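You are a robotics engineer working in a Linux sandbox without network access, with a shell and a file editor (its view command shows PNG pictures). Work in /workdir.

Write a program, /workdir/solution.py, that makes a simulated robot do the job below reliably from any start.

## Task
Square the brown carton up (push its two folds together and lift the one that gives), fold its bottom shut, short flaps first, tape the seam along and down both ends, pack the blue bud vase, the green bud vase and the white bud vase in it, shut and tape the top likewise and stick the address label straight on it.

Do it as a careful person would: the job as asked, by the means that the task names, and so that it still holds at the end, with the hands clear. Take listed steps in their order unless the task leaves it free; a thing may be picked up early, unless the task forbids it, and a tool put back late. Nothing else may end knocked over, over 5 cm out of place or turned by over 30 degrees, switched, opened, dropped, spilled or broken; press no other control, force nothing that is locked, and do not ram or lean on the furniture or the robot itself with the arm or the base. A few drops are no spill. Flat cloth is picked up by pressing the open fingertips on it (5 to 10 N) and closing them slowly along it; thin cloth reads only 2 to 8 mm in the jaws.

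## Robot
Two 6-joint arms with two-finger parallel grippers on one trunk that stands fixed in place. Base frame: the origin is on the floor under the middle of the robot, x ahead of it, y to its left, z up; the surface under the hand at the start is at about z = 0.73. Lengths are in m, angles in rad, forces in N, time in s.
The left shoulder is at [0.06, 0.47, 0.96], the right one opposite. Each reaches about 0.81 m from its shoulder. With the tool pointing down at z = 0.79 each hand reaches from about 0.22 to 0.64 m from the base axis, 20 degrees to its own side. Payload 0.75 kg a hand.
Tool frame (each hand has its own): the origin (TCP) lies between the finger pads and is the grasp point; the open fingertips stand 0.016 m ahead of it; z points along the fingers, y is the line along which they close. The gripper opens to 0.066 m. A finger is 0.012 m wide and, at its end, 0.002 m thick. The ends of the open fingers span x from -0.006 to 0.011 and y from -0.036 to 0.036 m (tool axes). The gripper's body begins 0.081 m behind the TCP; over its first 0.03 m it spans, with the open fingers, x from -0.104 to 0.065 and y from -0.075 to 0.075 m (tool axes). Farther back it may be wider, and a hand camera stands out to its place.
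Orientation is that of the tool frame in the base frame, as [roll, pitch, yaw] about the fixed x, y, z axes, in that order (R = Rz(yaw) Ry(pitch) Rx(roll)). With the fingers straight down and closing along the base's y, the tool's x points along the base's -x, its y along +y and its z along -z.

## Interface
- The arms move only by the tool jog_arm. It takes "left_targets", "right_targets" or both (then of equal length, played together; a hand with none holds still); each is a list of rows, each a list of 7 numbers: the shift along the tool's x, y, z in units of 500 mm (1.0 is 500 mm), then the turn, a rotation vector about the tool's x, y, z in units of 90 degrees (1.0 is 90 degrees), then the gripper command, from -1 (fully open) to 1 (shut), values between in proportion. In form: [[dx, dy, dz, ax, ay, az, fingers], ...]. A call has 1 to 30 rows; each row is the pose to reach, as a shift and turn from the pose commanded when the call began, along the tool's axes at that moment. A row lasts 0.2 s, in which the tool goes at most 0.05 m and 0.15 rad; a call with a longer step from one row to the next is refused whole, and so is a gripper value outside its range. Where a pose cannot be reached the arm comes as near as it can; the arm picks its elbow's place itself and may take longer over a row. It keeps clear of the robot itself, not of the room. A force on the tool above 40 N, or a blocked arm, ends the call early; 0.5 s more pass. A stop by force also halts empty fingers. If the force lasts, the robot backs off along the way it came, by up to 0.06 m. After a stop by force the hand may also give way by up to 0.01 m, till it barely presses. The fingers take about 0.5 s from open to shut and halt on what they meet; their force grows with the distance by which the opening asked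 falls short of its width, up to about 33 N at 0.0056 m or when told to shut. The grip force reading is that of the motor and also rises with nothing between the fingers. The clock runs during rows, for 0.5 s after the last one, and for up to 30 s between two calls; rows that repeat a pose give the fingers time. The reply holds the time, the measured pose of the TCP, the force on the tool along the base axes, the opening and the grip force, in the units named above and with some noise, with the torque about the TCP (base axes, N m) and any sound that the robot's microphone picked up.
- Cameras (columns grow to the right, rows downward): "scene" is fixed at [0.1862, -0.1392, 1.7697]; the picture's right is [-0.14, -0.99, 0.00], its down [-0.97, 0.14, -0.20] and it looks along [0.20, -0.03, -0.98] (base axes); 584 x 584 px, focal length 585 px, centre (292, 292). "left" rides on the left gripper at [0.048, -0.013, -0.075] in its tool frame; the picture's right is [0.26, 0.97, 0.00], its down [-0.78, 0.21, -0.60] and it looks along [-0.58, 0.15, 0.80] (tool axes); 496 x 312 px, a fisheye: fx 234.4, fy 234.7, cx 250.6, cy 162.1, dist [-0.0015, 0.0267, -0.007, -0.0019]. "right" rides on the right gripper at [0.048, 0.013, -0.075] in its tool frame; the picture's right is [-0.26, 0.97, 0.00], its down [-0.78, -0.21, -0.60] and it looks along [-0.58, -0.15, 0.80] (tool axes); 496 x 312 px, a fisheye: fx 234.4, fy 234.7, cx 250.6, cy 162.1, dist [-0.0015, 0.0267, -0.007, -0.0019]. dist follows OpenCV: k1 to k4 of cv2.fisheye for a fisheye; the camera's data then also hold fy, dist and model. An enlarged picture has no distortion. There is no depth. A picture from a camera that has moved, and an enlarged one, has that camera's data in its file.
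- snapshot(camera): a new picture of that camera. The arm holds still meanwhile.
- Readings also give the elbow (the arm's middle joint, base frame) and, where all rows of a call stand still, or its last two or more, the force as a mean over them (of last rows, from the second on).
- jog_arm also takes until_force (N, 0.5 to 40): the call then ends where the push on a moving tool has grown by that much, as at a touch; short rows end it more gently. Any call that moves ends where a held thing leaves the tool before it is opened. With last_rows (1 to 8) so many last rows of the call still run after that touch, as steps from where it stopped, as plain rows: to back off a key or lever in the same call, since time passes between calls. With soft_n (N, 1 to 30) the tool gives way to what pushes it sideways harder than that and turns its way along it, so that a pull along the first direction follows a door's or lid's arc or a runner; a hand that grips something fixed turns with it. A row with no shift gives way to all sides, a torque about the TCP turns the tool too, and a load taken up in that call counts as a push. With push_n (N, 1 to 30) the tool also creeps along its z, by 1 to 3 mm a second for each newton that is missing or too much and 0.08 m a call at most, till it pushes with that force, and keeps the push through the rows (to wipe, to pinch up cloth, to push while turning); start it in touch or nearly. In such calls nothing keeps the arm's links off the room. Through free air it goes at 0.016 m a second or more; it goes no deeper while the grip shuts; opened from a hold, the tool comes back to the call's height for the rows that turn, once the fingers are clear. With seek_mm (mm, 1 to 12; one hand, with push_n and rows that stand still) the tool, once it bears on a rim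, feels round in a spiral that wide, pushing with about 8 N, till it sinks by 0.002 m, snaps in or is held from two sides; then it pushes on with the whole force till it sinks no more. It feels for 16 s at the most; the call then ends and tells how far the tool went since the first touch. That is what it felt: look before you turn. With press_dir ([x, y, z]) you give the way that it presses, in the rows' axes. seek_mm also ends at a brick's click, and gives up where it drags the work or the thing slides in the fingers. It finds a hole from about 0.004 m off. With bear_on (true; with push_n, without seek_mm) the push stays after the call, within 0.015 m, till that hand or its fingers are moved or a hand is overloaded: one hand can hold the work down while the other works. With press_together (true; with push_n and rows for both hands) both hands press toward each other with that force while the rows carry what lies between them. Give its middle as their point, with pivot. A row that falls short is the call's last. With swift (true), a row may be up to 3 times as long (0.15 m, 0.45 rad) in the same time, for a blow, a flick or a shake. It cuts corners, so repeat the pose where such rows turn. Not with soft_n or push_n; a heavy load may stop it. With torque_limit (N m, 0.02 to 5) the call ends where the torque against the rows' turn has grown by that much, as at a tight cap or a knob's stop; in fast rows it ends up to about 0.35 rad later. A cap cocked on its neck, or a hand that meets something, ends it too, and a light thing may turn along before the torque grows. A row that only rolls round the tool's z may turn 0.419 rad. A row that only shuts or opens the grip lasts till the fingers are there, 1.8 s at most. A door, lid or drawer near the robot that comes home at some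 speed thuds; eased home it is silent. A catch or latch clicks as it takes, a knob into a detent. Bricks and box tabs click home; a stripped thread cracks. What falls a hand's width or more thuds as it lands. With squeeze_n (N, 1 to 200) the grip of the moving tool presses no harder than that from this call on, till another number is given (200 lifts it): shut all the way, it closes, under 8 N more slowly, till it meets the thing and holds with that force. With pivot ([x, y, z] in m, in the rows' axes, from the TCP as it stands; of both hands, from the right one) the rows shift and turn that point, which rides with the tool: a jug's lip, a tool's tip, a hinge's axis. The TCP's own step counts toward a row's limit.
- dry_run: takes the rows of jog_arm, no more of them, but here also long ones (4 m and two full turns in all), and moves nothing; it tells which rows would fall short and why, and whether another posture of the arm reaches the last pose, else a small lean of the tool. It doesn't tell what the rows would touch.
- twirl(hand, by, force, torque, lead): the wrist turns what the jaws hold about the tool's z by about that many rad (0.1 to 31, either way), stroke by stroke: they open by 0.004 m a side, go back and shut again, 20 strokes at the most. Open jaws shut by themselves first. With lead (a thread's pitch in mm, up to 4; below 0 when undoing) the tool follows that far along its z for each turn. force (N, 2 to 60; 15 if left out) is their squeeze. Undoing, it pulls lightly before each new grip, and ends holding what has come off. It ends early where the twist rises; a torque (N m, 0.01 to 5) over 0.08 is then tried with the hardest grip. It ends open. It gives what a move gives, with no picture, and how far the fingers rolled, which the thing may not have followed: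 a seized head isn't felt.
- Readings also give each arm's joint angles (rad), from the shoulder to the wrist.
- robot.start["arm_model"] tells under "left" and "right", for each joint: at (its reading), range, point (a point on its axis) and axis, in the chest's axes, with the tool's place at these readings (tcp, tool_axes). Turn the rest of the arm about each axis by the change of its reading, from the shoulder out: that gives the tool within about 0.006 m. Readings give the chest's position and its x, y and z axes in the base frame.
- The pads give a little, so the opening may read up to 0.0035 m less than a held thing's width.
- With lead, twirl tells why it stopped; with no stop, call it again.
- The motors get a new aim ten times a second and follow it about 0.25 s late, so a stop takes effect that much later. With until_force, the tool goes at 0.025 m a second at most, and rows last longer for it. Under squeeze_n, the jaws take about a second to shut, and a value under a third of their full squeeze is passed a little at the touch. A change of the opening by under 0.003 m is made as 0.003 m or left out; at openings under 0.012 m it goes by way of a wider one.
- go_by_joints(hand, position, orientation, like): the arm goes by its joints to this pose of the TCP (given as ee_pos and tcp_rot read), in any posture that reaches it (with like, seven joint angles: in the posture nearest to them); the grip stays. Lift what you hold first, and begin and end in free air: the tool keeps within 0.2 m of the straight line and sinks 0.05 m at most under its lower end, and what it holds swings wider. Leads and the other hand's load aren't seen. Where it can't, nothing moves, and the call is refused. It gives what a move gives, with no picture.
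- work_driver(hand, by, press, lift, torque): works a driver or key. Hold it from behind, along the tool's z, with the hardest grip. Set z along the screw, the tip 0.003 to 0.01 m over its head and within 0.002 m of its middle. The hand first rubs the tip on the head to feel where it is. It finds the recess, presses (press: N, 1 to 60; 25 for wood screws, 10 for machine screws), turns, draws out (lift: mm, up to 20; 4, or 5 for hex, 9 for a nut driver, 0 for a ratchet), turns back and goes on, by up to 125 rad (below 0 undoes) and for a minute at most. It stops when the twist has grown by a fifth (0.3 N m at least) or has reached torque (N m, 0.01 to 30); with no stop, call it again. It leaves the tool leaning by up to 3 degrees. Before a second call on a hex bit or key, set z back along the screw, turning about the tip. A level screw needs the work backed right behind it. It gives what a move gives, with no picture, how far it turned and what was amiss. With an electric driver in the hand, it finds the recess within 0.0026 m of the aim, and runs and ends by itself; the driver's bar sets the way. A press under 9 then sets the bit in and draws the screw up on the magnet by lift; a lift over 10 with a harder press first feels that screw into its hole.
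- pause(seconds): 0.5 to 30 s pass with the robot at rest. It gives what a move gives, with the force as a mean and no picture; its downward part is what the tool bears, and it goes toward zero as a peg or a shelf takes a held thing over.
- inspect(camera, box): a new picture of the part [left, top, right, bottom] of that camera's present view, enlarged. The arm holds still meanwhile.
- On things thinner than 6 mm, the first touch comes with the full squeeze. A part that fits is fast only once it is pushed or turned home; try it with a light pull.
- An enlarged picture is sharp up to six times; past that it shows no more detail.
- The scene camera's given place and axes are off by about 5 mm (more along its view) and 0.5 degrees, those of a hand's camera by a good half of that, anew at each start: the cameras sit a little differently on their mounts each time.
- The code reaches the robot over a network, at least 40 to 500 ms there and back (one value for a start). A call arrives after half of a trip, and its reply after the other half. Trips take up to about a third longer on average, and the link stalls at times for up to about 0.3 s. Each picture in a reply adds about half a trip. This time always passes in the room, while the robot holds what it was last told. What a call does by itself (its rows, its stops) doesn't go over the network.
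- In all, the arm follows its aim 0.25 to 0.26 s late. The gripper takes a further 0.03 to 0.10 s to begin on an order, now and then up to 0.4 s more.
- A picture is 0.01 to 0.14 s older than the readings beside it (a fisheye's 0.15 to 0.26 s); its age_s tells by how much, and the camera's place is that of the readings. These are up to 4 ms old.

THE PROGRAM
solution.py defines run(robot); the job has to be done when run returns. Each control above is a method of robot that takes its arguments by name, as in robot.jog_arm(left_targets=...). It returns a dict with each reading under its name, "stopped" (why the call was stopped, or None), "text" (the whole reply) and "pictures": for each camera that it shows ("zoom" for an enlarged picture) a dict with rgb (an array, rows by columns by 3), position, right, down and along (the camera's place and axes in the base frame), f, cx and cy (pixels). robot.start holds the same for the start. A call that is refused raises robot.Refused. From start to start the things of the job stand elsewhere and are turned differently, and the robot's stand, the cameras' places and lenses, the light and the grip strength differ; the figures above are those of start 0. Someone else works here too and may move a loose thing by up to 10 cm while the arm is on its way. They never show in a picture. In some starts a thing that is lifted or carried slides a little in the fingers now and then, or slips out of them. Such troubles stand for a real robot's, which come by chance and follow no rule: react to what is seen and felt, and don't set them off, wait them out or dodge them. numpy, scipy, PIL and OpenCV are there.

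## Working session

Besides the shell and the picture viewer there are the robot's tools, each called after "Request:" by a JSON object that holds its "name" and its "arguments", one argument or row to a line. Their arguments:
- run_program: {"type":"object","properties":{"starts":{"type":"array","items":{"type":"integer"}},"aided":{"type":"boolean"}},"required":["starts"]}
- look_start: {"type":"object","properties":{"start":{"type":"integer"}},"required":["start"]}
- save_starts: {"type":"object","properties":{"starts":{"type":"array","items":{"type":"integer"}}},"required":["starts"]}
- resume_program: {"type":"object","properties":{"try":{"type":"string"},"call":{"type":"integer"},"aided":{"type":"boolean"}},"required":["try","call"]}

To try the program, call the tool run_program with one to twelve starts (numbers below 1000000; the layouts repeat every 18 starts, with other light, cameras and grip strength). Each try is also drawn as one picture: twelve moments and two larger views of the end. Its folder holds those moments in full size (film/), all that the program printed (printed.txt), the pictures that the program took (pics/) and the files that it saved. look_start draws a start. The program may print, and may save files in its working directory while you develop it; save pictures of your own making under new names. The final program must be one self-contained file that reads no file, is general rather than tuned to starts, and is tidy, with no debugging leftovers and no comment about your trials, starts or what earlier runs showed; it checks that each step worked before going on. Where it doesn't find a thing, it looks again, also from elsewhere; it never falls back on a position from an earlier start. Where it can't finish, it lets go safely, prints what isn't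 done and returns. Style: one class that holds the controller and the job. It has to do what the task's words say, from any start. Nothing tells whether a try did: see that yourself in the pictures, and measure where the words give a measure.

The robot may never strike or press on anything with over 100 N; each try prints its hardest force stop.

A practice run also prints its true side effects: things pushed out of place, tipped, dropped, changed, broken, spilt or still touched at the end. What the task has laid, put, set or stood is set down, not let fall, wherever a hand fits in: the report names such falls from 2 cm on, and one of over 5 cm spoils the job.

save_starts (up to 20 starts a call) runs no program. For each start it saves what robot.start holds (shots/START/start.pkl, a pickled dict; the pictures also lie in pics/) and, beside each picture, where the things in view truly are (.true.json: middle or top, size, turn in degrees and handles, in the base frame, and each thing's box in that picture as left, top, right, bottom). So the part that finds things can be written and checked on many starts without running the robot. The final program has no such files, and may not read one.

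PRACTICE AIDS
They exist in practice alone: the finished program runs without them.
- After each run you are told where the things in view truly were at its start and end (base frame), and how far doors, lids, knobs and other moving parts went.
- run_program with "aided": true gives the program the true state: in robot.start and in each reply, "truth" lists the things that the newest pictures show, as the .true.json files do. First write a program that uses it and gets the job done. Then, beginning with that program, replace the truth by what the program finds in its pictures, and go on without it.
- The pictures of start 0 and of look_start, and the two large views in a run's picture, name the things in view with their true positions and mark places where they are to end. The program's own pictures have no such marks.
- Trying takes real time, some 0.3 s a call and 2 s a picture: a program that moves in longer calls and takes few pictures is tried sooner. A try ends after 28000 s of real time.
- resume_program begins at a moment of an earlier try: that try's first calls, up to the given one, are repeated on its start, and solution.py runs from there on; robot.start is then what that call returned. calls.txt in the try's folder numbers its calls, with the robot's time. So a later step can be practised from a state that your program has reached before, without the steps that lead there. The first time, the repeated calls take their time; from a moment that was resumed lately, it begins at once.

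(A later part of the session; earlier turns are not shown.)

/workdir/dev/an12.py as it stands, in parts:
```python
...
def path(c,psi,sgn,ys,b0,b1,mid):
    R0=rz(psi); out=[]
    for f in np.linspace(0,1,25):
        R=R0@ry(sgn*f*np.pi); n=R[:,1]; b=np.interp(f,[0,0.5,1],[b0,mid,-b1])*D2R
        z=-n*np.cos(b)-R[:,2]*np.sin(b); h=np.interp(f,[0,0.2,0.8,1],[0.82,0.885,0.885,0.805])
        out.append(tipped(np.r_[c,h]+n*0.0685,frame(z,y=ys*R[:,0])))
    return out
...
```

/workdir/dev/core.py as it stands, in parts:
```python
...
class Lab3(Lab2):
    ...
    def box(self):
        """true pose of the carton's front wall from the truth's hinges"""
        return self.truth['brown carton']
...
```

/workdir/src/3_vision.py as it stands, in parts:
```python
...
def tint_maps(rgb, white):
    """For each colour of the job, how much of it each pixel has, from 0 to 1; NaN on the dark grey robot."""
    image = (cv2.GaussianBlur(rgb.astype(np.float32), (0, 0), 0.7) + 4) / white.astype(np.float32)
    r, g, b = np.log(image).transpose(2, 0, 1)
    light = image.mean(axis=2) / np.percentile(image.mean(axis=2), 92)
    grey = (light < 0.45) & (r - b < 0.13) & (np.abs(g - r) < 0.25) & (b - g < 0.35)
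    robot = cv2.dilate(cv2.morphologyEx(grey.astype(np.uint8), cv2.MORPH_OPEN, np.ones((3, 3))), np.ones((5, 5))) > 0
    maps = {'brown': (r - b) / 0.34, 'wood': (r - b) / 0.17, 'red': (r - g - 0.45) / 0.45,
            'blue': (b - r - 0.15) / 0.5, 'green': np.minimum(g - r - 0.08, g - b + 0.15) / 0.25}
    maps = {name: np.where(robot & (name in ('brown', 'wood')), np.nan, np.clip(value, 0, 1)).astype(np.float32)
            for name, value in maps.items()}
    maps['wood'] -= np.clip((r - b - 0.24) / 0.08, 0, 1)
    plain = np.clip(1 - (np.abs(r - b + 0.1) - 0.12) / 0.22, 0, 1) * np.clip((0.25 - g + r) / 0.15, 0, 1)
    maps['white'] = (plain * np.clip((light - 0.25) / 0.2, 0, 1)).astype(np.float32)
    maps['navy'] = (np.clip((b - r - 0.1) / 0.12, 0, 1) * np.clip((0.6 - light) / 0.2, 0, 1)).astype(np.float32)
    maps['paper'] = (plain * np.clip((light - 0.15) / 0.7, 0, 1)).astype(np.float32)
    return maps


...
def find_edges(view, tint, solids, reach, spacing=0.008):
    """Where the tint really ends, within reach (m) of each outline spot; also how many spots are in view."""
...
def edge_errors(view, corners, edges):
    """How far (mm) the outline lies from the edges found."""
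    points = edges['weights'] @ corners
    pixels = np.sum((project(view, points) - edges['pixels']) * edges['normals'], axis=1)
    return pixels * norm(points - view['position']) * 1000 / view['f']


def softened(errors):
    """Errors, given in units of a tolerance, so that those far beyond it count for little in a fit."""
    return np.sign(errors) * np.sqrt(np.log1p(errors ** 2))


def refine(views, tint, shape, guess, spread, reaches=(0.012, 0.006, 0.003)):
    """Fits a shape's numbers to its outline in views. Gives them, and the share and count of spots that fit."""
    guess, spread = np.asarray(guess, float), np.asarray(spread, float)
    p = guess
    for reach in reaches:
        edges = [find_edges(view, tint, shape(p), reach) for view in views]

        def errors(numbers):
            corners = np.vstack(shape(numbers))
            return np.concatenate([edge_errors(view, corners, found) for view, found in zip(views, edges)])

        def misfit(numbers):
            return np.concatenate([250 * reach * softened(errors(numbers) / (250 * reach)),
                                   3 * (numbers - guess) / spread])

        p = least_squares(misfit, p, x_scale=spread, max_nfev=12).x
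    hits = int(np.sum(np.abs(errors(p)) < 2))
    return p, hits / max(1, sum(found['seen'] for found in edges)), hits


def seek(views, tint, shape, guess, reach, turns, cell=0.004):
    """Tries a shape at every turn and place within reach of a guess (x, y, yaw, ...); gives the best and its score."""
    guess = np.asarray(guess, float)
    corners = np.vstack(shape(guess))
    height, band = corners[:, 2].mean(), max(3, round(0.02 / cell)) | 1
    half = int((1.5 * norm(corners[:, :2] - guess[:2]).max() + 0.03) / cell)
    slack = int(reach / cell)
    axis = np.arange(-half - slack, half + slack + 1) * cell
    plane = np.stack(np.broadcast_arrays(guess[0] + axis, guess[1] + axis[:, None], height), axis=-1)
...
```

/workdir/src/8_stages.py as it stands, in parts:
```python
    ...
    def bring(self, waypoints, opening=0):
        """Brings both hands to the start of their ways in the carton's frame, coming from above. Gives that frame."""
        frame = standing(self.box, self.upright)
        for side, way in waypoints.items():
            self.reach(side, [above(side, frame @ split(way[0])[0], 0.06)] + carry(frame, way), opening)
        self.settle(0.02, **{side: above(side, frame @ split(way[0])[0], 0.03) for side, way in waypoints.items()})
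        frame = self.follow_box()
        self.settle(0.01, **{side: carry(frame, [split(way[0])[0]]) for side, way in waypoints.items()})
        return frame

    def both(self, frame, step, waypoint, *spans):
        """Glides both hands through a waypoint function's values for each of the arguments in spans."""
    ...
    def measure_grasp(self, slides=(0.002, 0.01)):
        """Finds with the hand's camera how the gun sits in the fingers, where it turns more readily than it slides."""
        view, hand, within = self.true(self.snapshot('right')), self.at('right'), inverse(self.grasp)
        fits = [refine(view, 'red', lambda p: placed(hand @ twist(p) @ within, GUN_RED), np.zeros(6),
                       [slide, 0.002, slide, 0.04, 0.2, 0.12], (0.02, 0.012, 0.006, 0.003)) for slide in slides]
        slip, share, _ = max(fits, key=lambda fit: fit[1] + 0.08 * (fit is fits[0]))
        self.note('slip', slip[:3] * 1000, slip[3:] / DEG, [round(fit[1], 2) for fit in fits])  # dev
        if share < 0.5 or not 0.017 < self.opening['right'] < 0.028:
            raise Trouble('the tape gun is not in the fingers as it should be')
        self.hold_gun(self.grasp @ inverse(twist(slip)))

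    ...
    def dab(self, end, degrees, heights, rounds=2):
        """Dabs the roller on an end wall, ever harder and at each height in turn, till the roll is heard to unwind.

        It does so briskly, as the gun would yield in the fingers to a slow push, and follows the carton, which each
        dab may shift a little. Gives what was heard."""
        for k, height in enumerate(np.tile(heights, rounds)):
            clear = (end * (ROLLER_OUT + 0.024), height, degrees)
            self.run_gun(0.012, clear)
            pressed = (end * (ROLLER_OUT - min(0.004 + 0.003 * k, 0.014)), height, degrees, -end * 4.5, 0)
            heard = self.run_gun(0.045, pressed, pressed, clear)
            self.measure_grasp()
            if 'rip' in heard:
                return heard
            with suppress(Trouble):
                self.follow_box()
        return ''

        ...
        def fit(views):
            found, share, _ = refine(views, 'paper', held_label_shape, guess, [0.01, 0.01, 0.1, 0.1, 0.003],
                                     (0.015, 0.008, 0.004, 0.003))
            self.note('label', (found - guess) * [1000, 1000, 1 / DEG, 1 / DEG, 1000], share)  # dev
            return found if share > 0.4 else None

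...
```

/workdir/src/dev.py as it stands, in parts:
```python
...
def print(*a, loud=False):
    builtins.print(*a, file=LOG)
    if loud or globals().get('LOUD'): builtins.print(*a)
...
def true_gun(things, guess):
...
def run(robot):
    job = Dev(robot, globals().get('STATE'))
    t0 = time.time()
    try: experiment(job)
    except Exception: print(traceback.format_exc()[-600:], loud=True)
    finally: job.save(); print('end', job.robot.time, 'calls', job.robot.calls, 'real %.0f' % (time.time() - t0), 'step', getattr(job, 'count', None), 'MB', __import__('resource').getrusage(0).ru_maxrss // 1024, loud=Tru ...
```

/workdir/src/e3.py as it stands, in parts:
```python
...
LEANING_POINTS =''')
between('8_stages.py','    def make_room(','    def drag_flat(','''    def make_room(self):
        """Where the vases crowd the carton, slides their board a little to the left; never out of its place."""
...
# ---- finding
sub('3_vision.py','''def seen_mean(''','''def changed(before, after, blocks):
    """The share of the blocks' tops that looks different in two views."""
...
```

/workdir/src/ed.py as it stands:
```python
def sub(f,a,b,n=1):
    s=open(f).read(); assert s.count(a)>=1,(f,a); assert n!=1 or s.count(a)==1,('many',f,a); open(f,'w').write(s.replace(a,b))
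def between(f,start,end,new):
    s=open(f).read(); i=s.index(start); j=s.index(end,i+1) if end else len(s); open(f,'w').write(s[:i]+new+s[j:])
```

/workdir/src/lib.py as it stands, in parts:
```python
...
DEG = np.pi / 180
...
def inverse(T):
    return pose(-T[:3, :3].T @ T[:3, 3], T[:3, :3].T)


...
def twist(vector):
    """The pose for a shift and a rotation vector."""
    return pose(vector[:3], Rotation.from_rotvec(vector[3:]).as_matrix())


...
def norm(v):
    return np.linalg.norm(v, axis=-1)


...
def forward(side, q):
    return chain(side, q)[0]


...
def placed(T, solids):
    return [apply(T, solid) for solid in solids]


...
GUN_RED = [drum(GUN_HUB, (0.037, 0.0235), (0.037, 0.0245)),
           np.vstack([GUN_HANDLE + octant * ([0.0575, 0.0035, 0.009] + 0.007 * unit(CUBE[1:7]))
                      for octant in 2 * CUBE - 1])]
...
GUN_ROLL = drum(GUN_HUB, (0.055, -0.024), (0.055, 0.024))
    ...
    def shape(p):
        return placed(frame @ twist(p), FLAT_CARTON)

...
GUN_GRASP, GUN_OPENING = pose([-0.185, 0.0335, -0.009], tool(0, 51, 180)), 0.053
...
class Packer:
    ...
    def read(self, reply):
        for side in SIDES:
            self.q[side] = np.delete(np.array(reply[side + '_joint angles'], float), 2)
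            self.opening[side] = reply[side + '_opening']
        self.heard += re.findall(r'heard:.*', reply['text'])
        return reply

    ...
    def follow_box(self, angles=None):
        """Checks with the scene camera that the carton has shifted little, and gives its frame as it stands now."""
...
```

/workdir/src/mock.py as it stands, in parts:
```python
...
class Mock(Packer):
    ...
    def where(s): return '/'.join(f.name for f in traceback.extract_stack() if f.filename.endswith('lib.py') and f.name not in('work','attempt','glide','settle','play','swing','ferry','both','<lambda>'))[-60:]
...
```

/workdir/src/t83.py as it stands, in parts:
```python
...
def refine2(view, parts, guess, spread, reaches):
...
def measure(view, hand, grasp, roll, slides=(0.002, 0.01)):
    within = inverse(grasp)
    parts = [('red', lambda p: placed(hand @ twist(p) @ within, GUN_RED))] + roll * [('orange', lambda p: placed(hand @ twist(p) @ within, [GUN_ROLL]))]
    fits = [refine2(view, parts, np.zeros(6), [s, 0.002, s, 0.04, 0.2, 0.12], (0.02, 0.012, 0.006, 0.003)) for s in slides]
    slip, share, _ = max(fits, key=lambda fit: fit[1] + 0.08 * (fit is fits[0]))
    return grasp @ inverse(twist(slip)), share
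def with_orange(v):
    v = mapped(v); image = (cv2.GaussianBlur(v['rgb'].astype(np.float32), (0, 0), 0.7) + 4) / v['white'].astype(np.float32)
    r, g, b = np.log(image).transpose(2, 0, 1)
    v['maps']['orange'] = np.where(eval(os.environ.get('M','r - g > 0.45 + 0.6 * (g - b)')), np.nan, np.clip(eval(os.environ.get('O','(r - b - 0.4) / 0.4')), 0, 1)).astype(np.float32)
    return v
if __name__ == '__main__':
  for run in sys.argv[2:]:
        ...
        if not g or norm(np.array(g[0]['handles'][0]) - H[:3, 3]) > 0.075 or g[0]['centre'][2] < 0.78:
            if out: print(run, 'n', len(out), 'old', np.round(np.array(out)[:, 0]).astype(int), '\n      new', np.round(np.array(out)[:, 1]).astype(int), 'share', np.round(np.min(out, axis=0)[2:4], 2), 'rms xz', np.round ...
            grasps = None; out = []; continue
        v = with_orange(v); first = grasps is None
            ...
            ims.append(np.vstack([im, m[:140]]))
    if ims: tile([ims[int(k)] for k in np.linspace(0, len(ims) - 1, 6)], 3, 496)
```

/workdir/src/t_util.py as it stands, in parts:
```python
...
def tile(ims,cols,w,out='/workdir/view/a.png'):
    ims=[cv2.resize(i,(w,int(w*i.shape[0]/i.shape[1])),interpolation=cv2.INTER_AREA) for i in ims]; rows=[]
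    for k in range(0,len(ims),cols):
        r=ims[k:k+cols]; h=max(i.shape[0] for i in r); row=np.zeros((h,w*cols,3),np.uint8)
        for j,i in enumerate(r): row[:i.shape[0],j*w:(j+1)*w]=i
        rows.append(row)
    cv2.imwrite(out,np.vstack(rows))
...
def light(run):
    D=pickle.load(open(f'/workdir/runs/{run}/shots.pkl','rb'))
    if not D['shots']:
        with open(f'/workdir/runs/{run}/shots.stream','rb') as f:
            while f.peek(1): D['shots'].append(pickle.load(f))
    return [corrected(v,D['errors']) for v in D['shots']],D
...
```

View /workdir/view/a.png

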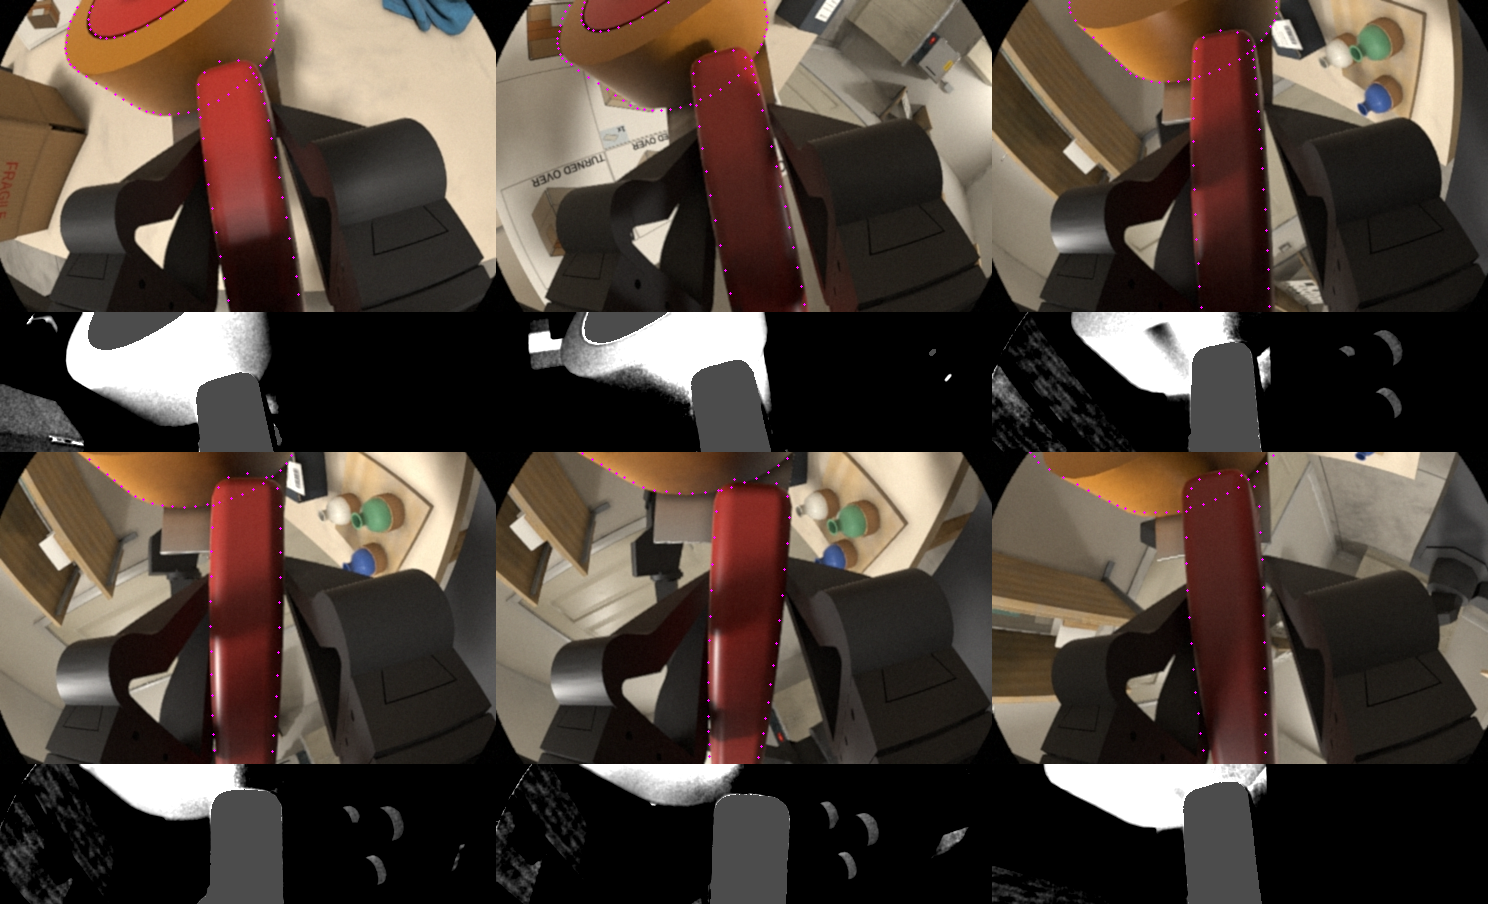

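```bash
cd /workdir/src; python3 - <<'EOF'
s=open('t83.py').read()
a=s.index("            if out: print("); b=s.index("            grasps = None; out = []; continue")
s=s[:a]+"            flush(run, out)\n"+s[b:]
s=s.replace("if __name__","""def flush(run, out):
    if len(out) < 3: return
    o = np.array(out); rms = np.sqrt(np.mean(o ** 2, axis=0)); mx = np.abs(o).max(axis=0)
    print(run[:3], run[9:], 'n', len(o), 'side rms %.0f>%.0f max %.0f>%.0f' % (rms[0], rms[1], mx[0], mx[1]), 'plane %.0f>%.0f max %.0f>%.0f' % (rms[4], rms[5], mx[4], mx[5]), 'share %.2f>%.2f' % tuple(o.min(axis=0)[2:4]), flush=True)
if __name__""")
s=s.replace("    if ims: tile","    flush(run, out)\n    if ims: tile")
open('t83.py','w').write(s)
EOF
export OMP_NUM_THREADS=1 OPENBLAS_NUM_THREADS=1; cd ../runs; A=$(ls -d 153_* 155_* 166_* 167_* 168_*); B=$(ls -d 159_* 160_* 163_* 156_start4 154_start9); cd ../src; time (python3 t83.py no $A > /tmp/a.txt 2>&1 & python3 t83.py no $B > /tmp/b.txt 2>&1; wait); cat /tmp/a.txt /tmp/b.txt
```

```text
166 4094 n 24 side rms 4>7 max 10>12 plane 10>7 max 12>9 share 0.80>0.56
167 4094 n 20 side rms 22>6 max 36>11 plane 17>8 max 26>11 share 0.76>0.57
168 4094 n 16 side rms 15>3 max 28>6 plane 14>7 max 20>9 share 0.77>0.55
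163 4088 n 10 side rms 2>7 max 4>9 plane 4>3 max 6>4 share 0.84>0.71
163 4090 n 10 side rms 3>4 max 5>6 plane 4>3 max 6>4 share 0.87>0.68
163 4091 n 17 side rms 8>7 max 21>16 plane 6>9 max 10>13 share 0.84>0.71
163 4094 n 14 side rms 7>3 max 10>5 plane 8>8 max 12>11 share 0.82>0.63
real	0m17.535s
user	0m17.067s
sys	0m2.437s
```

```bash
cd /workdir/src; cat > t84.py <<'EOF'
from t83 import *
for run in sys.argv[1:]:
    try: V, D = light(run)
    except Exception as e: continue
    grasps = None; out = []; rows = []
    def done():
        if len(out) >= 5:
            o = np.array(out); rows.append('n %d side %+.0f max %.0f plane %.0f max %.0f sh %.2f>%.2f' % (len(o), o[:, 0].mean(), np.abs(o[:, 0]).max(), o[:, 1].mean(), o[:, 1].max(), *o.min(axis=0)[2:4]))
    for v in V:
        if v['camera'] != 'right' or v.get('model') != 'fisheye': continue
        rgb = v['rgb'][200:300, 200:290].astype(float) + 4
        if np.mean(np.log(rgb[..., 0] / rgb[..., 1]) > 0.6) < 0.3:
            done(); grasps = None; out = []; continue
        H = forward('right', v['qs']['right'] + v['errors'][18:24])
        v = with_orange(v); first = grasps is None
        res = [measure(v, H, GUN_GRASP if first else grasps[k], k, [0.01] if first else (0.002, 0.01)) for k in (0, 1)]
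        grasps = [r[0] for r in res]; d = 1000 * (grasps[0] @ inverse(grasps[1]))[:3, 3]
        out.append([d[2], norm(d[:2]), res[0][1], res[1][1]])
    done(); print(run[:3], run[9:], ' | '.join(rows), flush=True)
EOF
export OMP_NUM_THREADS=1 OPENBLAS_NUM_THREADS=1; cd ../runs; A=$(ls -d 150_* 153_* 155_*); B=$(ls -d 159_* 160_*); C=$(ls -d 1[0-4]*/shots.stream 2>/dev/null | wc -l); echo older $C; cd ../src; time (python3 t84.py $A > /tmp/a.txt 2>&1 & python3 t84.py $B > /tmp/b.txt 2>&1; python3 t83.py no $(cd ../runs; ls -d 151_* 152_* 154_* 156_* 157_* 158_* 162_*) >> /tmp/b.txt 2>&1; wait); cat /tmp/a.txt /tmp/b.txt
```

```text
older 59
150 4064 n 11 side +2 max 7 plane 2 max 3 sh 0.89>0.73 | n 11 side +8 max 71 plane 2 max 4 sh 0.46>0.26
150 4065 n 13 side +10 max 95 plane 4 max 18 sh 0.63>0.32 | n 11 side +14 max 98 plane 4 max 19 sh 0.65>0.34
150 4066 n 11 side +15 max 99 plane 5 max 20 sh 0.59>0.36 | n 11 side +12 max 95 plane 3 max 18 sh 0.62>0.36
150 4067 n 10 side +3 max 11 plane 3 max 4 sh 0.86>0.66 | n 18 side +13 max 100 plane 4 max 21 sh 0.55>0.37
150 4068 n 11 side +13 max 81 plane 3 max 8 sh 0.69>0.31
150 4069 n 11 side +2 max 9 plane 3 max 7 sh 0.80>0.60 | n 11 side +6 max 51 plane 3 max 7 sh 0.49>0.27
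153 4070 n 10 side +8 max 12 plane 2 max 3 sh 0.85>0.73 | n 10 side +8 max 11 plane 2 max 3 sh 0.88>0.72
153 4071 n 11 side +13 max 88 plane 4 max 15 sh 0.63>0.37 | n 11 side +14 max 96 plane 4 max 20 sh 0.55>0.32
153 4072 n 11 side +12 max 87 plane 3 max 12 sh 0.65>0.39
153 4073 n 11 side +10 max 95 plane 4 max 23 sh 0.51>0.25 | n 14 side +9 max 98 plane 4 max 26 sh 0.44>0.19
153 4074 n 11 side +3 max 6 plane 2 max 2 sh 0.93>0.72 | n 11 side +11 max 91 plane 4 max 20 sh 0.60>0.26
153 4075 n 11 side +2 max 8 plane 3 max 4 sh 0.84>0.57 | n 12 side +0 max 6 plane 3 max 4 sh 0.79>0.64
155 4076 n 11 side +13 max 94 plane 3 max 18 sh 0.55>0.38 | n 11 side +11 max 98 plane 3 max 19 sh 0.62>0.36
155 4077 n 12 side +13 max 91 plane 5 max 18 sh 0.49>0.33 | n 11 side +13 max 91 plane 4 max 15 sh 0.50>0.28
155 4078 n 12 side +9 max 98 plane 3 max 26 sh 0.59>0.34 | n 11 side +16 max 101 plane 5 max 23 sh 0.57>0.28
155 4079 n 12 side +2 max 8 plane 2 max 3 sh 0.86>0.71 | n 13 side +4 max 10 plane 5 max 7 sh 0.86>0.64
155 4080 n 11 side +9 max 88 plane 2 max 12 sh 0.68>0.34 | n 10 side +3 max 8 plane 2 max 3 sh 0.84>0.69
155 4081 n 12 side +13 max 97 plane 4 max 19 sh 0.61>0.35 | n 13 side +7 max 35 plane 2 max 3 sh 0.36>0.31
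159 4082 n 10 side +3 max 7 plane 2 max 2 sh 0.84>0.72 | n 11 side +10 max 74 plane 2 max 12 sh 0.42>0.27
159 4083 n 10 side +3 max 7 plane 2 max 2 sh 0.91>0.73 | n 11 side +10 max 91 plane 3 max 15 sh 0.65>0.37
159 4084 n 10 side +1 max 5 plane 2 max 3 sh 0.89>0.69 | n 11 side +12 max 99 plane 4 max 22 sh 0.62>0.42
159 4085 n 11 side +14 max 83 plane 3 max 10 sh 0.58>0.32 | n 10 side +4 max 9 plane 2 max 3 sh 0.89>0.62
159 4086 n 11 side -2 max 56 plane 3 max 9 sh 0.28>0.40 | n 10 side +3 max 8 plane 2 max 2 sh 0.91>0.71
159 4087 n 10 side +3 max 8 plane 3 max 4 sh 0.88>0.63 | n 14 side +9 max 63 plane 4 max 9 sh 0.58>0.24
160 4088 n 14 side +7 max 11 plane 2 max 3 sh 0.88>0.72 | n 11 side +17 max 99 plane 4 max 21 sh 0.58>0.36
160 4089 n 11 side +11 max 70 plane 4 max 11 sh 0.64>0.16 | n 16 side +13 max 42 plane 4 max 13 sh 0.31>0.36
160 4090 n 11 side +13 max 95 plane 4 max 18 sh 0.55>0.36 | n 11 side +15 max 97 plane 5 max 19 sh 0.59>0.36
160 4091 n 15 side +9 max 95 plane 4 max 22 sh 0.58>0.24 | n 15 side +10 max 99 plane 4 max 24 sh 0.53>0.34
160 4092 n 10 side +3 max 7 plane 2 max 2 sh 0.88>0.67 | n 11 side +7 max 56 plane 2 max 8 sh 0.58>0.25
160 4093 n 11 side +1 max 5 plane 2 max 3 sh 0.82>0.60 | n 11 side +15 max 97 plane 4 max 19 sh 0.59>0.38
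162 4094 n 8 side rms 7>4 max 10>8 plane 9>9 max 12>11 share 0.84>0.60
real	0m55.516s
user	1m31.865s
sys	0m1.517s
```

```bash
cd /workdir/src; export OMP_NUM_THREADS=1 OPENBLAS_NUM_THREADS=1; sed "s/            o = np.array(out); rows/            o = np.array(out); print(np.round(o[:,0]), np.round(o[:,3],2), list(V[0].keys())); rows/" t84.py > t85.py; python3 t85.py 160_start4090 | cut -c1-420; cd ../runs; L=$(for d in $(ls -d 1[0-4]*/shots.stream | sed 's#/shots.stream##'); do grep -q "   slip" $d/log.txt && echo $d; done); echo $L | wc -w; cd ../src; A=$(echo $L | tr ' ' '\n' | awk 'NR%2'); B=$(echo $L | tr ' ' '\n' | awk 'NR%2==0'); python3 t83.py no $A > /tmp/a.txt 2>&1 & python3 t83.py no $B > /tmp/b.txt 2>&1; wait; cat /tmp/a.txt /tmp/b.txt | tail -40
```

```text
[95.  6.  2.  1.  0.  1.  5.  9.  9. 10.  7.] [0.36 0.71 0.74 0.75 0.77 0.82 0.91 0.81 0.81 0.83 0.86] ['position', 'right', 'down', 'along', 'f', 'cx', 'cy', 'age_s', 'rgb', 'camera', 'q', 'call', 'truth', 'tag', 'errors', 'white', 'qs']
[97.  4.  2.  1.  0.  1.  6. 11. 13. 14. 11.] [0.36 0.7  0.68 0.75 0.73 0.79 0.84 0.83 0.86 0.84 0.87] ['position', 'right', 'down', 'along', 'f', 'cx', 'cy', 'age_s', 'rgb', 'camera', 'q', 'call', 'truth', 'tag', 'errors', 'white', 'qs']
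160 4090 n 11 side +13 max 95 plane 4 max 18 sh 0.55>0.36 | n 11 side +15 max 97 plane 5 max 19 sh 0.59>0.36
45
119 4022 n 17 side rms 1>1 max 2>3 plane 9>8 max 10>10 share 0.87>0.60
122 4022 n 14 side rms 5>1 max 8>2 plane 8>8 max 12>10 share 0.84>0.63
130 4044 n 9 side rms 6>2 max 12>4 plane 4>4 max 6>6 share 0.88>0.69
148 4054 n 32 side rms 6>4 max 11>9 plane 5>4 max 8>7 share 0.77>0.61
121 4022 n 7 side rms 6>3 max 7>4 plane 10>9 max 12>10 share 0.82>0.59
131 4044 n 3 side rms 9>2 max 10>3 plane 3>4 max 3>5 share 0.93>0.78
```

```bash
cd /workdir/src; python3 - <<'EOF'
from ed import *
between('3_vision.py', "def refine(", "def seek(", '''def refine(views, tint, shape, guess, spread, reaches=(0.012, 0.006, 0.003), also=()):
    """Fits a shape's numbers to its outline in views. Gives them, and the share and count of spots that fit.

    Parts of the thing that have another tint are given in also, as pairs of tint and shape."""
    guess, spread = np.asarray(guess, float), np.asarray(spread, float)
    p, parts = guess, [(tint, shape), *also]
    for reach in reaches:
        edges = [[find_edges(view, colour, part(p), reach) for view in views] for colour, part in parts]

        def errors(numbers):
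            shapes = [np.vstack(part(numbers)) for _, part in parts]
            return np.concatenate([edge_errors(view, corners, found) for corners, finds in zip(shapes, edges)
                                   for view, found in zip(views, finds)])

        def misfit(numbers):
            return np.concatenate([250 * reach * softened(errors(numbers) / (250 * reach)),
                                   3 * (numbers - guess) / spread])

        p = least_squares(misfit, p, x_scale=spread, max_nfev=12).x
    hits = int(np.sum(np.abs(errors(p)) < 2))
    return p, hits / max(1, sum(found['seen'] for finds in edges for found in finds)), hits


''')
sub('3_vision.py', "    plain = np.clip(1 - (np.abs(r - b + 0.1)", "    maps['orange'] = np.where(r - g > 0.45 + 0.6 * (g - b), np.nan, np.clip((r - b - 0.4) / 0.4, 0, 1))\n    plain = np.clip(1 - (np.abs(r - b + 0.1)")
between('8_stages.py', "        fits = [refine(view, 'red', lambda p: placed(hand", "        slip, share, _ = max(", '''
        def slipped(solids):
            return lambda p: placed(hand @ twist(p) @ within, solids)

        fits = [refine(view, 'red', slipped(GUN_RED), np.zeros(6), [slide, 0.002, slide, 0.04, 0.2, 0.12],
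                       (0.02, 0.012, 0.006, 0.003), [('orange', slipped([GUN_ROLL]))]) for slide in slides]
''')
sub('8_stages.py', "if share < 0.5 or not 0.017 <", "if share < 0.35 or not 0.017 <")
sub('8_stages.py', """        for k, height in enumerate(np.tile(heights, rounds)):
""", """        heading = self.box[2]
        for k, height in enumerate(np.tile(heights, rounds)):
""")
sub('8_stages.py', """                self.follow_box()
        return ''
""", """                self.follow_box()
            if abs(self.box[2] - heading) > 8 * DEG:
                break
        return ''
""")
EOF
python3 wrap.py; ./mk.sh x/s8.py; python3 - <<'EOF'
import sys; sys.path.insert(0,'/workdir/src')
import numpy as np, lib
m=lib.tint_maps(np.random.randint(0,255,(50,60,3),np.uint8), np.ones(3)); print({k:v.dtype for k,v in m.items()})
EOF
grep -n "def measure_grasp" -A18 8_stages.py; grep -n "refine" dev.py mock.py | head
```

```text
{'brown': dtype('float32'), 'wood': dtype('float32'), 'red': dtype('float32'), 'blue': dtype('float32'), 'green': dtype('float32'), 'orange': dtype('float32'), 'white': dtype('float32'), 'navy': dtype('float32'), 'paper': dtype('float32')}
365:    def measure_grasp(self, slides=(0.002, 0.01)):
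366-        """Finds with the hand's camera how the gun sits in the fingers, where it turns more readily than it slides."""
367-        view, hand, within = self.true(self.snapshot('right')), self.at('right'), inverse(self.grasp)
368-
369-        def slipped(solids):
370-            return lambda p: placed(hand @ twist(p) @ within, solids)
371-
372-        fits = [refine(view, 'red', slipped(GUN_RED), np.zeros(6), [slide, 0.002, slide, 0.04, 0.2, 0.12],
373-                       (0.02, 0.012, 0.006, 0.003), [('orange', slipped([GUN_ROLL]))]) for slide in slides]
374-        slip, share, _ = max(fits, key=lambda fit: fit[1] + 0.08 * (fit is fits[0]))
375-        self.note('slip', slip[:3] * 1000, slip[3:] / DEG, [round(fit[1], 2) for fit in fits])  # dev
376-        if share < 0.35 or not 0.017 < self.opening['right'] < 0.028:
377-            raise Trouble('the tape gun is not in the fingers as it should be')
378-        self.hold_gun(self.grasp @ inverse(twist(slip)))
379-
380-    def run_gun(self, step, *spots):
381-        """Leads the roller through spots: x, height and the handle's angle, then the push along the seam and down."""
382-        frame, self.heard = standing(self.box, self.upright), []
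383-        waypoints = [(gun_at(*spot[:3]) @ self.grasp, np.array([spot[3], 0, -spot[4]]) if spot[3:] else NO_PUSH)
mock.py:94:def refine_(views,tint,shape,guess,*a):
mock.py:98:lib.seek,lib.refine=seek_,refine_
```

Request:
{"name": "resume_program", "arguments": {
  "try": "163_start4094",
  "call": 267,
  "aided": true
}}

```text
start 4094: the program ran to its end; ended at 590 s after 145 calls; force stops 0; side effects: parcel back bottom is still touched; parcel front bottom is still touched; parcel gun is still touched; picture: runs/171_start4094/film.png
truly, at the start (base frame, m): brown carton middle [0.401, -0.127, 0.732], turned -82.0 degrees; bud vase middle [0.348, 0.215, 0.777], turned 75.0 degrees; brown carton inside top [0.359, -0.133, 0.798], turned -82.0 degrees; bud vase middle [0.331, 0.12, 0.777], turned 75.0 degrees; bud vase middle [0.42, 0.15, 0.777], turned 75.0 degrees; address label middle [0.538, 0.106, 0.805], turned -89.0 degrees; brown carton left bottom flap middle [0.319, -0.103, 0.738], turned to 0.0 degrees (shut 90.0, open 0.0); brown carton front bottom flap middle [0.321, -0.138, 0.732], turned to 0.0 degrees (shut 90.0, open 0.0); brown carton left wall middle [0.396, -0.092, 0.738], turned to 2.0 degrees (shut 90.0, open 0.0); brown carton back bottom flap middle [0.339, -0.267, 0.74], turned to 0.0 degrees (shut 90.0, open 0.0); vase board middle [0.377, 0.157, 0.736], turned -105.0 degrees; brown carton back wall middle [0.42, -0.255, 0.74], turned to 178.0 degrees (shut 90.0, open 0.0); brown carton left top flap middle [0.473, -0.081, 0.738], turned to 0.0 degrees (shut 90.0, open 0.0); brown carton front top flap middle [0.482, -0.115, 0.732], turned to 0.0 degrees (shut 90.0, open 0.0); label feeder middle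 [0.57, 0.106, 0.767], turned -89.0 degrees; brown carton back top flap middle [0.5, -0.244, 0.74], turned to 0.0 degrees (shut 90.0, open 0.0)
truly, at the end (base frame, m): brown carton middle [0.348, -0.203, 0.844], turned -39.0 degrees; bud vase middle [0.348, 0.215, 0.777], turned 75.0 degrees; brown carton inside top [0.39, -0.151, 0.886], turned -39.0 degrees; bud vase middle [0.331, 0.12, 0.777], turned 75.0 degrees; bud vase middle [0.42, 0.15, 0.777], turned 75.0 degrees; address label middle [0.538, 0.106, 0.805], turned -89.0 degrees; brown carton left bottom flap middle [0.337, -0.109, 0.888], turned to 90.1 degrees (shut 90.0, open 0.0); brown carton front bottom flap middle [0.369, -0.177, 0.892], turned to 90.4 degrees (shut 90.0, open 0.0); brown carton back bottom flap middle [0.413, -0.126, 0.892], turned to 90.4 degrees (shut 90.0, open 0.0); brown carton left wall middle [0.312, -0.088, 0.844], turned to 88.9 degrees (shut 90.0, open 0.0); red tape gun middle [0.586, -0.319, 0.947], turned 144.0 degrees; brown carton back wall middle [0.434, -0.101, 0.844], turned to 91.1 degrees (shut 90.0, open 0.0); brown carton right bottom flap middle [0.445, -0.195, 0.888], turned to 90.1 degrees (shut 90.0, open 0.0); brown carton right wall middle [0.47, -0.216, 0.844], turned to 88.9 degrees (shut 90.0, open 0.0); brown carton left top flap middle [0.312, -0.088, 0.766], turned to -0.0 degrees (shut 90.0, open 0.0); brown carton front top flap middle [0.349, -0.203, 0.763], turned to 1.2 degrees (shut 90.0, open 0.0)
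truly, parts that move: brown carton left bottom flap turns from 90 (shut) to 0 (open) degrees: 0 at the start, 0 to 90.1 on the way, 90.1 at the end; brown carton front bottom flap turns from 90 (shut) to 0 (open) degrees: 0 at the start, -8 to 90.4 on the way, 90.4 at the end; brown carton left wall turns from 90 (shut) to 0 (open) degrees: 2 at the start, 2 to 89 on the way, 88.9 at the end; brown carton back bottom flap turns from 90 (shut) to 0 (open) degrees: 0 at the start, -12.2 to 90.4 on the way, 90.4 at the end; brown carton back wall turns from 90 (shut) to 0 (open) degrees: 178 at the start, 91 to 178 on the way, 91.1 at the end; brown carton left top flap turns from 90 (shut) to 0 (open) degrees: 0 at the start, 0 to 0 on the way, -0 at the end; brown carton front top flap turns from 90 (shut) to 0 (open) degrees: 0 at the start, 0 to 1.7 on the way, 1.2 at the end; brown carton back top flap turns from 90 (shut) to 0 (open) degrees: 0 at the start, -0.3 to 0.8 on the way, -0.2 at the end
~~~~^^
  File "solution.py", line 2228, in tape_seam
    self.start_tape()
    ~~~~~~~~~~~~~~~^^
  File "solution.py", line 2156, in start_tape
    if 'snap' not in self.dab(-1, lean, LEG_TOPS):
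                     ~~~~~~~~^^^^^^^^^^^^^^^^^^^^
  File "solution.py", line 2135, in dab
    self.measure_grasp()
    ~~~~~~~~~~~~~~~~~~^^
  File "solution.py", line 2835, in measure
    plain(*a)
    ~~~~~^^^^
  File "solution.py", line 2112, in measure_grasp
    raise Trouble('the tape gun is not in the fingers as it should be')
<run_path>.Trouble: the tape gun is not in the fingers as it should be

end 589.6 calls 412 real 136 step 5 MB 165
```

```bash
cd /workdir; R=$(ls -d runs/17*_start4094 | tail -1); echo $R; grep -E "ERR|'heard|redder|Trouble|stop" $R/log.txt | sed 's/  */ /g; s/ gun \[.* box/ box/; s/^ gun \[.*\] \[.*\] / /' | cut -c1-110
```

```text
runs/171_start4094
 ERR at [-140. 55. 48.] lean 100 rel [-4. 3. 3.] box [-4. -3. -0.] yaw 0.0
 ERR at [-140. 1. -46.] lean 119 rel [-5. 2. 2.] box [-4. -3. -0.] yaw 0.0
 ERR at [-141. 1. -39.] lean 120 rel [-5. 3. 3.] box [-4. -3. -0.] yaw 0.1
 ['heard: rip']
 ERR at [-139. -0. -37.] lean 120 rel [-5. 5. 2.] box [-3. -2. -0.] yaw 0.3
 ERR at [-139. 3. -32.] lean 120 rel [-5. 3. 2.] box [-3. -3. -0.] yaw 0.2
 ERR at [-139. -1. -27.] lean 120 rel [-6. 3. 0.] box [-3. -3. -0.] yaw 0.0
 ERR at [-137. 1. -24.] lean 121 rel [-5. 4. -1.] box [-3. -3. -0.] yaw 0.1
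 ERR at [-139. -4. -41.] lean 120 rel [-5. 7. -2.] box [-3. -3. -0.] yaw 0.1
 ERR at [-141. 4. -40.] lean 119 rel [-4. 3. -2.] box [-4. -3. -0.] yaw 0.1
 ERR at [-140. 4. -37.] lean 120 rel [-5. 3. -4.] box [-3. -3. -0.] yaw 0.3
 ERR at [-146. 6. -38.] lean 118 rel [-5. -4. -7.] box [-3. -3. -0.] yaw 0.3
 ['heard: rip']
 ERR at [-139. -1. -30.] lean 119 rel [-5. -0. -5.] box [-3. -3. -0.] yaw 0.2
 ['heard: rip']
 ERR at [-139. -1. -25.] lean 120 rel [-4. -2. -6.] box [-3. -3. -0.] yaw 0.2
 ERR at [-139. -4. -12.] lean 124 rel [-5. 6. -7.] box [-3. -3. -0.] yaw 0.2
 ERR at [-141. 7. -13.] lean 124 rel [-3. -0. -5.] box [-3. -2. -0.] yaw 0.1
 ERR at [-141. -2. -15.] lean 124 rel [-3. 1. -6.] box [-2. -3. -0.] yaw 0.3
 ERR at [-140. 0. -10.] lean 124 rel [-4. 4. -7.] box [-2. -3. -0.] yaw 0.3
 ERR at [-142. 7. -12.] lean 124 rel [-5. 3. -7.] box [-2. -3. -0.] yaw 0.1
 ERR at [-139. 2. -18.] lean 124 rel [-3. 4. -7.] box [-2. -3. -0.] yaw 0.3
 ['heard: rip']
 raise Trouble('the tape gun is not in the fingers as it should be')
<run_path>.Trouble: the tape gun is not in the fingers as it should be
```

```bash
cd /workdir; R=runs/171_start4094; grep -E "slip|handle " $R/log.txt | sed 's/  */ /g' | cut -c1-110; cd src; OMP_NUM_THREADS=1 python3 t83.py draw 171_start4094; python3 - <<'EOF'
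import re
s=open('t83.py').read()
print(re.findall(r"if ims: tile.*", s))
EOF
```

```text
 handle 0.0218 20.3
 slip [ 4.915 -0.659 2.475] [-0.87 -8.027 -0.028] [0.78]
 slip [-0.254 -0.143 0.133] [ 0.482 -0.943 -0.606] [0.63, 0.63]
 slip [4.038 0.533 4.185] [ 0.798 -0.13 -0.636] [0.47, 0.69]
 slip [ 0.54 -0.446 0.029] [ 0.452 -0.129 -0.229] [0.65, 0.66]
 slip [ 0.599 -0.039 0.13 ] [ 0.17 -0.298 0.11 ] [0.64, 0.62]
 slip [ 0.451 -0.426 -0.026] [0.121 0.729 0.392] [0.62, 0.62]
 slip [0.147 0.081 0.223] [0.223 0.021 0.32 ] [0.6, 0.62]
 slip [ 0.487 -0.248 0.121] [0.036 0.319 0.802] [0.59, 0.62]
 slip [0.76 0.363 0.423] [ 0.495 -1.099 0.435] [0.57, 0.59]
 slip [ 0.669 -0.582 0.237] [ 0.106 1.105 -0.846] [0.58, 0.57]
 slip [ 0.25 -0.022 0.362] [0.31 1.096 0.415] [0.53, 0.55]
 slip [ 0.324 -0.427 0.094] [ 0.478 1.821 -2.577] [0.46, 0.54]
 slip [ 0.402 -0.267 0.131] [ 0.524 -0.187 -0.924] [0.44, 0.51]
 slip [0.147 0.218 0.202] [ 0.435 -0.15 0.197] [0.45, 0.51]
 slip [ 0.101 -0.022 0.224] [ 0.09 -1.366 0.126] [0.46, 0.51]
 slip [ 0.145 -0.344 0.009] [-0.087 1.512 -0.41 ] [0.47, 0.54]
 slip [0.194 0.017 0.139] [ 0.153 -0.581 0.479] [0.46, 0.51]
 slip [0.075 0.05 0.138] [ 0.115 0.158 -0.107] [0.45, 0.45]
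 slip [ 0.315 -0.451 0.057] [0.191 1.541 0.259] [0.47, 0.52]
 slip [ 0.272 -0.013 0.205] [ 0.158 0.419 -0.05 ] [0.5, 0.57]
 slip [ 0.765 -1.067 -0.408] [-0.477 2.489 3.849] [0.31, 0.31]
171 4094 n 21 side rms 10>3 max 18>8 plane 12>9 max 15>13 share 0.63>0.31
['if ims: tile([ims[int(k)] for k in np.linspace(0, len(ims) - 1, 6)], 3, 496)']
```

View /workdir/view/a.png

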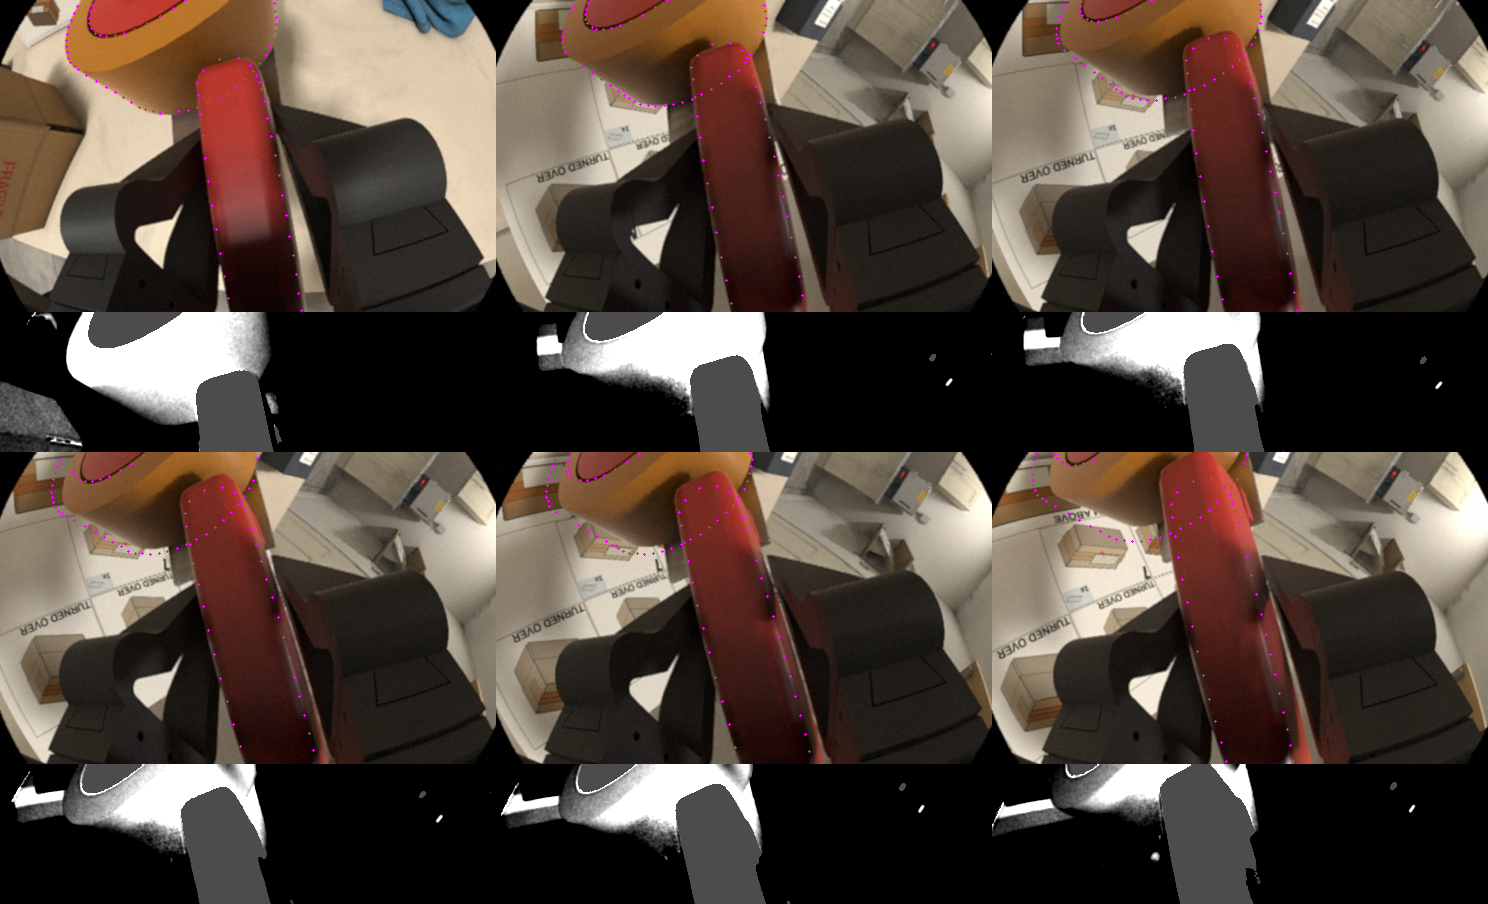

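```bash
cd /workdir/src; cat > t86.py <<'EOF'
from t83 import *
A = [0.002, 0.002, 0.002, 0.04, 0.2, 0.12]; B = [0.01, 0.002, 0.01, 0.04, 0.2, 0.12]; C = [0.01, 0.002, 0.01, 0.15, 0.2, 0.2]; M = [0.005, 0.002, 0.005, 0.08, 0.2, 0.12]; L = [0.015, 0.004, 0.015, 0.25, 0.3, 0.3]
VAR = [(0, [A, B], 0.08), (1, [A, B], 0.08), (1, [A, C], 0.03), (1, [M], 0), (1, [C], 0), (1, [M, L], 0.05)]
def meas(view, hand, grasp, var, first):
    roll, spreads, bias = var; within = inverse(grasp)
    parts = [('red', lambda p: placed(hand @ twist(p) @ within, GUN_RED))] + roll * [('orange', lambda p: placed(hand @ twist(p) @ within, [GUN_ROLL]))]
    fits = [refine2(view, parts, np.zeros(6), s, (0.02, 0.012, 0.006, 0.003)) for s in (spreads[-1:] if first else spreads)]
    slip, share, _ = max(fits, key=lambda fit: fit[1] + bias * (fit is fits[0]))
    return grasp @ inverse(twist(slip)), share
for run in sys.argv[1:]:
    V, D = light(run); grasps = None; out = []
    for v in V:
        if v['camera'] != 'right' or v.get('model') != 'fisheye': continue
        H = forward('right', v['qs']['right'] + v['errors'][18:24])
        g = [t for t in v['truth'] if t['name'] == 'red tape gun']
        if not g or norm(np.array(g[0]['handles'][0]) - H[:3, 3]) > 0.075 or g[0]['centre'][2] < 0.78:
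            grasps = None; continue
        v = with_orange(v); first = grasps is None
        res = [meas(v, H, GUN_GRASP if first else grasps[k], var, first) for k, var in enumerate(VAR)]
        grasps = [r[0] for r in res]; G = true_gun(v['truth'], H @ inverse(grasps[1]))
        e = [1000 * G[:3, :3].T @ (G - H @ inverse(x))[:3, 3] for x in grasps]
        out.append([[x[2], norm(x[:2]), r[1]] for x, r in zip(e, res)])
    o = np.array(out); rms = np.sqrt(np.mean(o ** 2, axis=0)); mx = np.abs(o).max(axis=0)
    print(run[:3], run[9:], '%2d' % len(o), ' | '.join('%2.0f/%2.0f %2.0f/%2.0f %.2f' % (rms[k, 0], mx[k, 0], rms[k, 1], mx[k, 1], o[:, k, 2].min()) for k in range(len(VAR))), flush=True)
EOF
export OMP_NUM_THREADS=1 OPENBLAS_NUM_THREADS=1; time (python3 t86.py 171_start4094 170_start4094 167_start4094 166_start4094 130_start4044 > /tmp/a.txt 2>&1 & python3 t86.py 163_start4088 163_start4090 163_start4091 163_start4094 119_start4022 122_start4022 148_start4054 168_start4094 > /tmp/b.txt 2>&1; wait); cat /tmp/a.txt /tmp/b.txt
```

```text
171 4094 21 10/18 12/15 0.63 |  3/ 8  9/13 0.31 |  5/13  9/11 0.43 |  5/13  7/ 9 0.38 |  8/20  9/11 0.39 |  4/10  8/ 9 0.45
170 4094 46 28/51 14/37 0.55 |  4/12  9/25 0.54 |  5/11 11/18 0.59 |  5/14 11/27 0.56 |  6/14 11/21 0.57 |  5/13 11/18 0.59
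167 4094 20 22/36 17/26 0.76 |  6/11  8/11 0.57 |  6/18  8/10 0.61 |  7/18  7/ 8 0.56 |  6/15  8/11 0.58 |  6/15  8/ 9 0.59
166 4094 24  4/10 10/12 0.80 |  7/12  7/ 9 0.56 |  4/ 8  8/ 9 0.56 |  5/ 9  8/ 9 0.55 |  4/ 7  8/10 0.54 |  5/ 9  8/10 0.57
130 4044  9  6/12  4/ 6 0.88 |  2/ 4  4/ 6 0.69 |  5/12  4/ 7 0.68 |  3/ 7  4/ 6 0.72 |  5/12  4/ 6 0.70 |  4/10  4/ 7 0.69
163 4088 10  2/ 4  4/ 6 0.84 |  7/ 9  3/ 4 0.71 | 12/19  4/ 8 0.70 |  9/12  3/ 8 0.72 | 11/19  3/ 8 0.69 | 18/38  5/10 0.70
163 4090 10  3/ 5  4/ 6 0.87 |  4/ 6  3/ 4 0.68 |  4/ 8  3/ 4 0.71 |  4/ 7  3/ 3 0.71 |  5/ 8  2/ 3 0.71 |  5/ 8  2/ 3 0.73
163 4091 17  8/21  6/10 0.84 |  7/16  9/13 0.71 |  5/ 8  8/10 0.74 |  4/ 6  8/11 0.71 |  4/ 6  8/10 0.71 |  4/ 6  8/11 0.71
163 4094 14  7/10  8/12 0.82 |  3/ 5  8/11 0.63 |  3/ 8  7/10 0.63 |  3/ 8  8/11 0.63 |  3/ 8  8/10 0.65 |  3/ 7  8/11 0.63
119 4022 17  1/ 2  9/10 0.87 |  1/ 3  8/10 0.60 |  3/ 8  9/11 0.62 |  2/ 4  8/10 0.60 |  4/11  9/12 0.61 |  3/ 8  9/11 0.62
122 4022 14  5/ 8  8/12 0.84 |  1/ 2  8/10 0.63 |  1/ 3  8/10 0.63 |  2/ 3  8/ 9 0.63 |  2/ 5  8/10 0.62 |  1/ 3  8/10 0.63
148 4054 32  6/11  5/ 8 0.77 |  4/ 9  4/ 7 0.61 |  5/12  4/ 7 0.61 |  4/13  4/ 6 0.57 |  5/13  4/ 6 0.57 |  4/12  4/ 7 0.59
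168 4094 16 15/28 14/20 0.77 |  3/ 6  7/ 9 0.55 |  2/ 7  8/ 9 0.57 |  4/ 9  7/ 9 0.54 |  3/ 6  7/ 9 0.58 |  3/ 7  7/ 8 0.59
real	0m53.239s
user	1m41.706s
sys	0m0.674s
```

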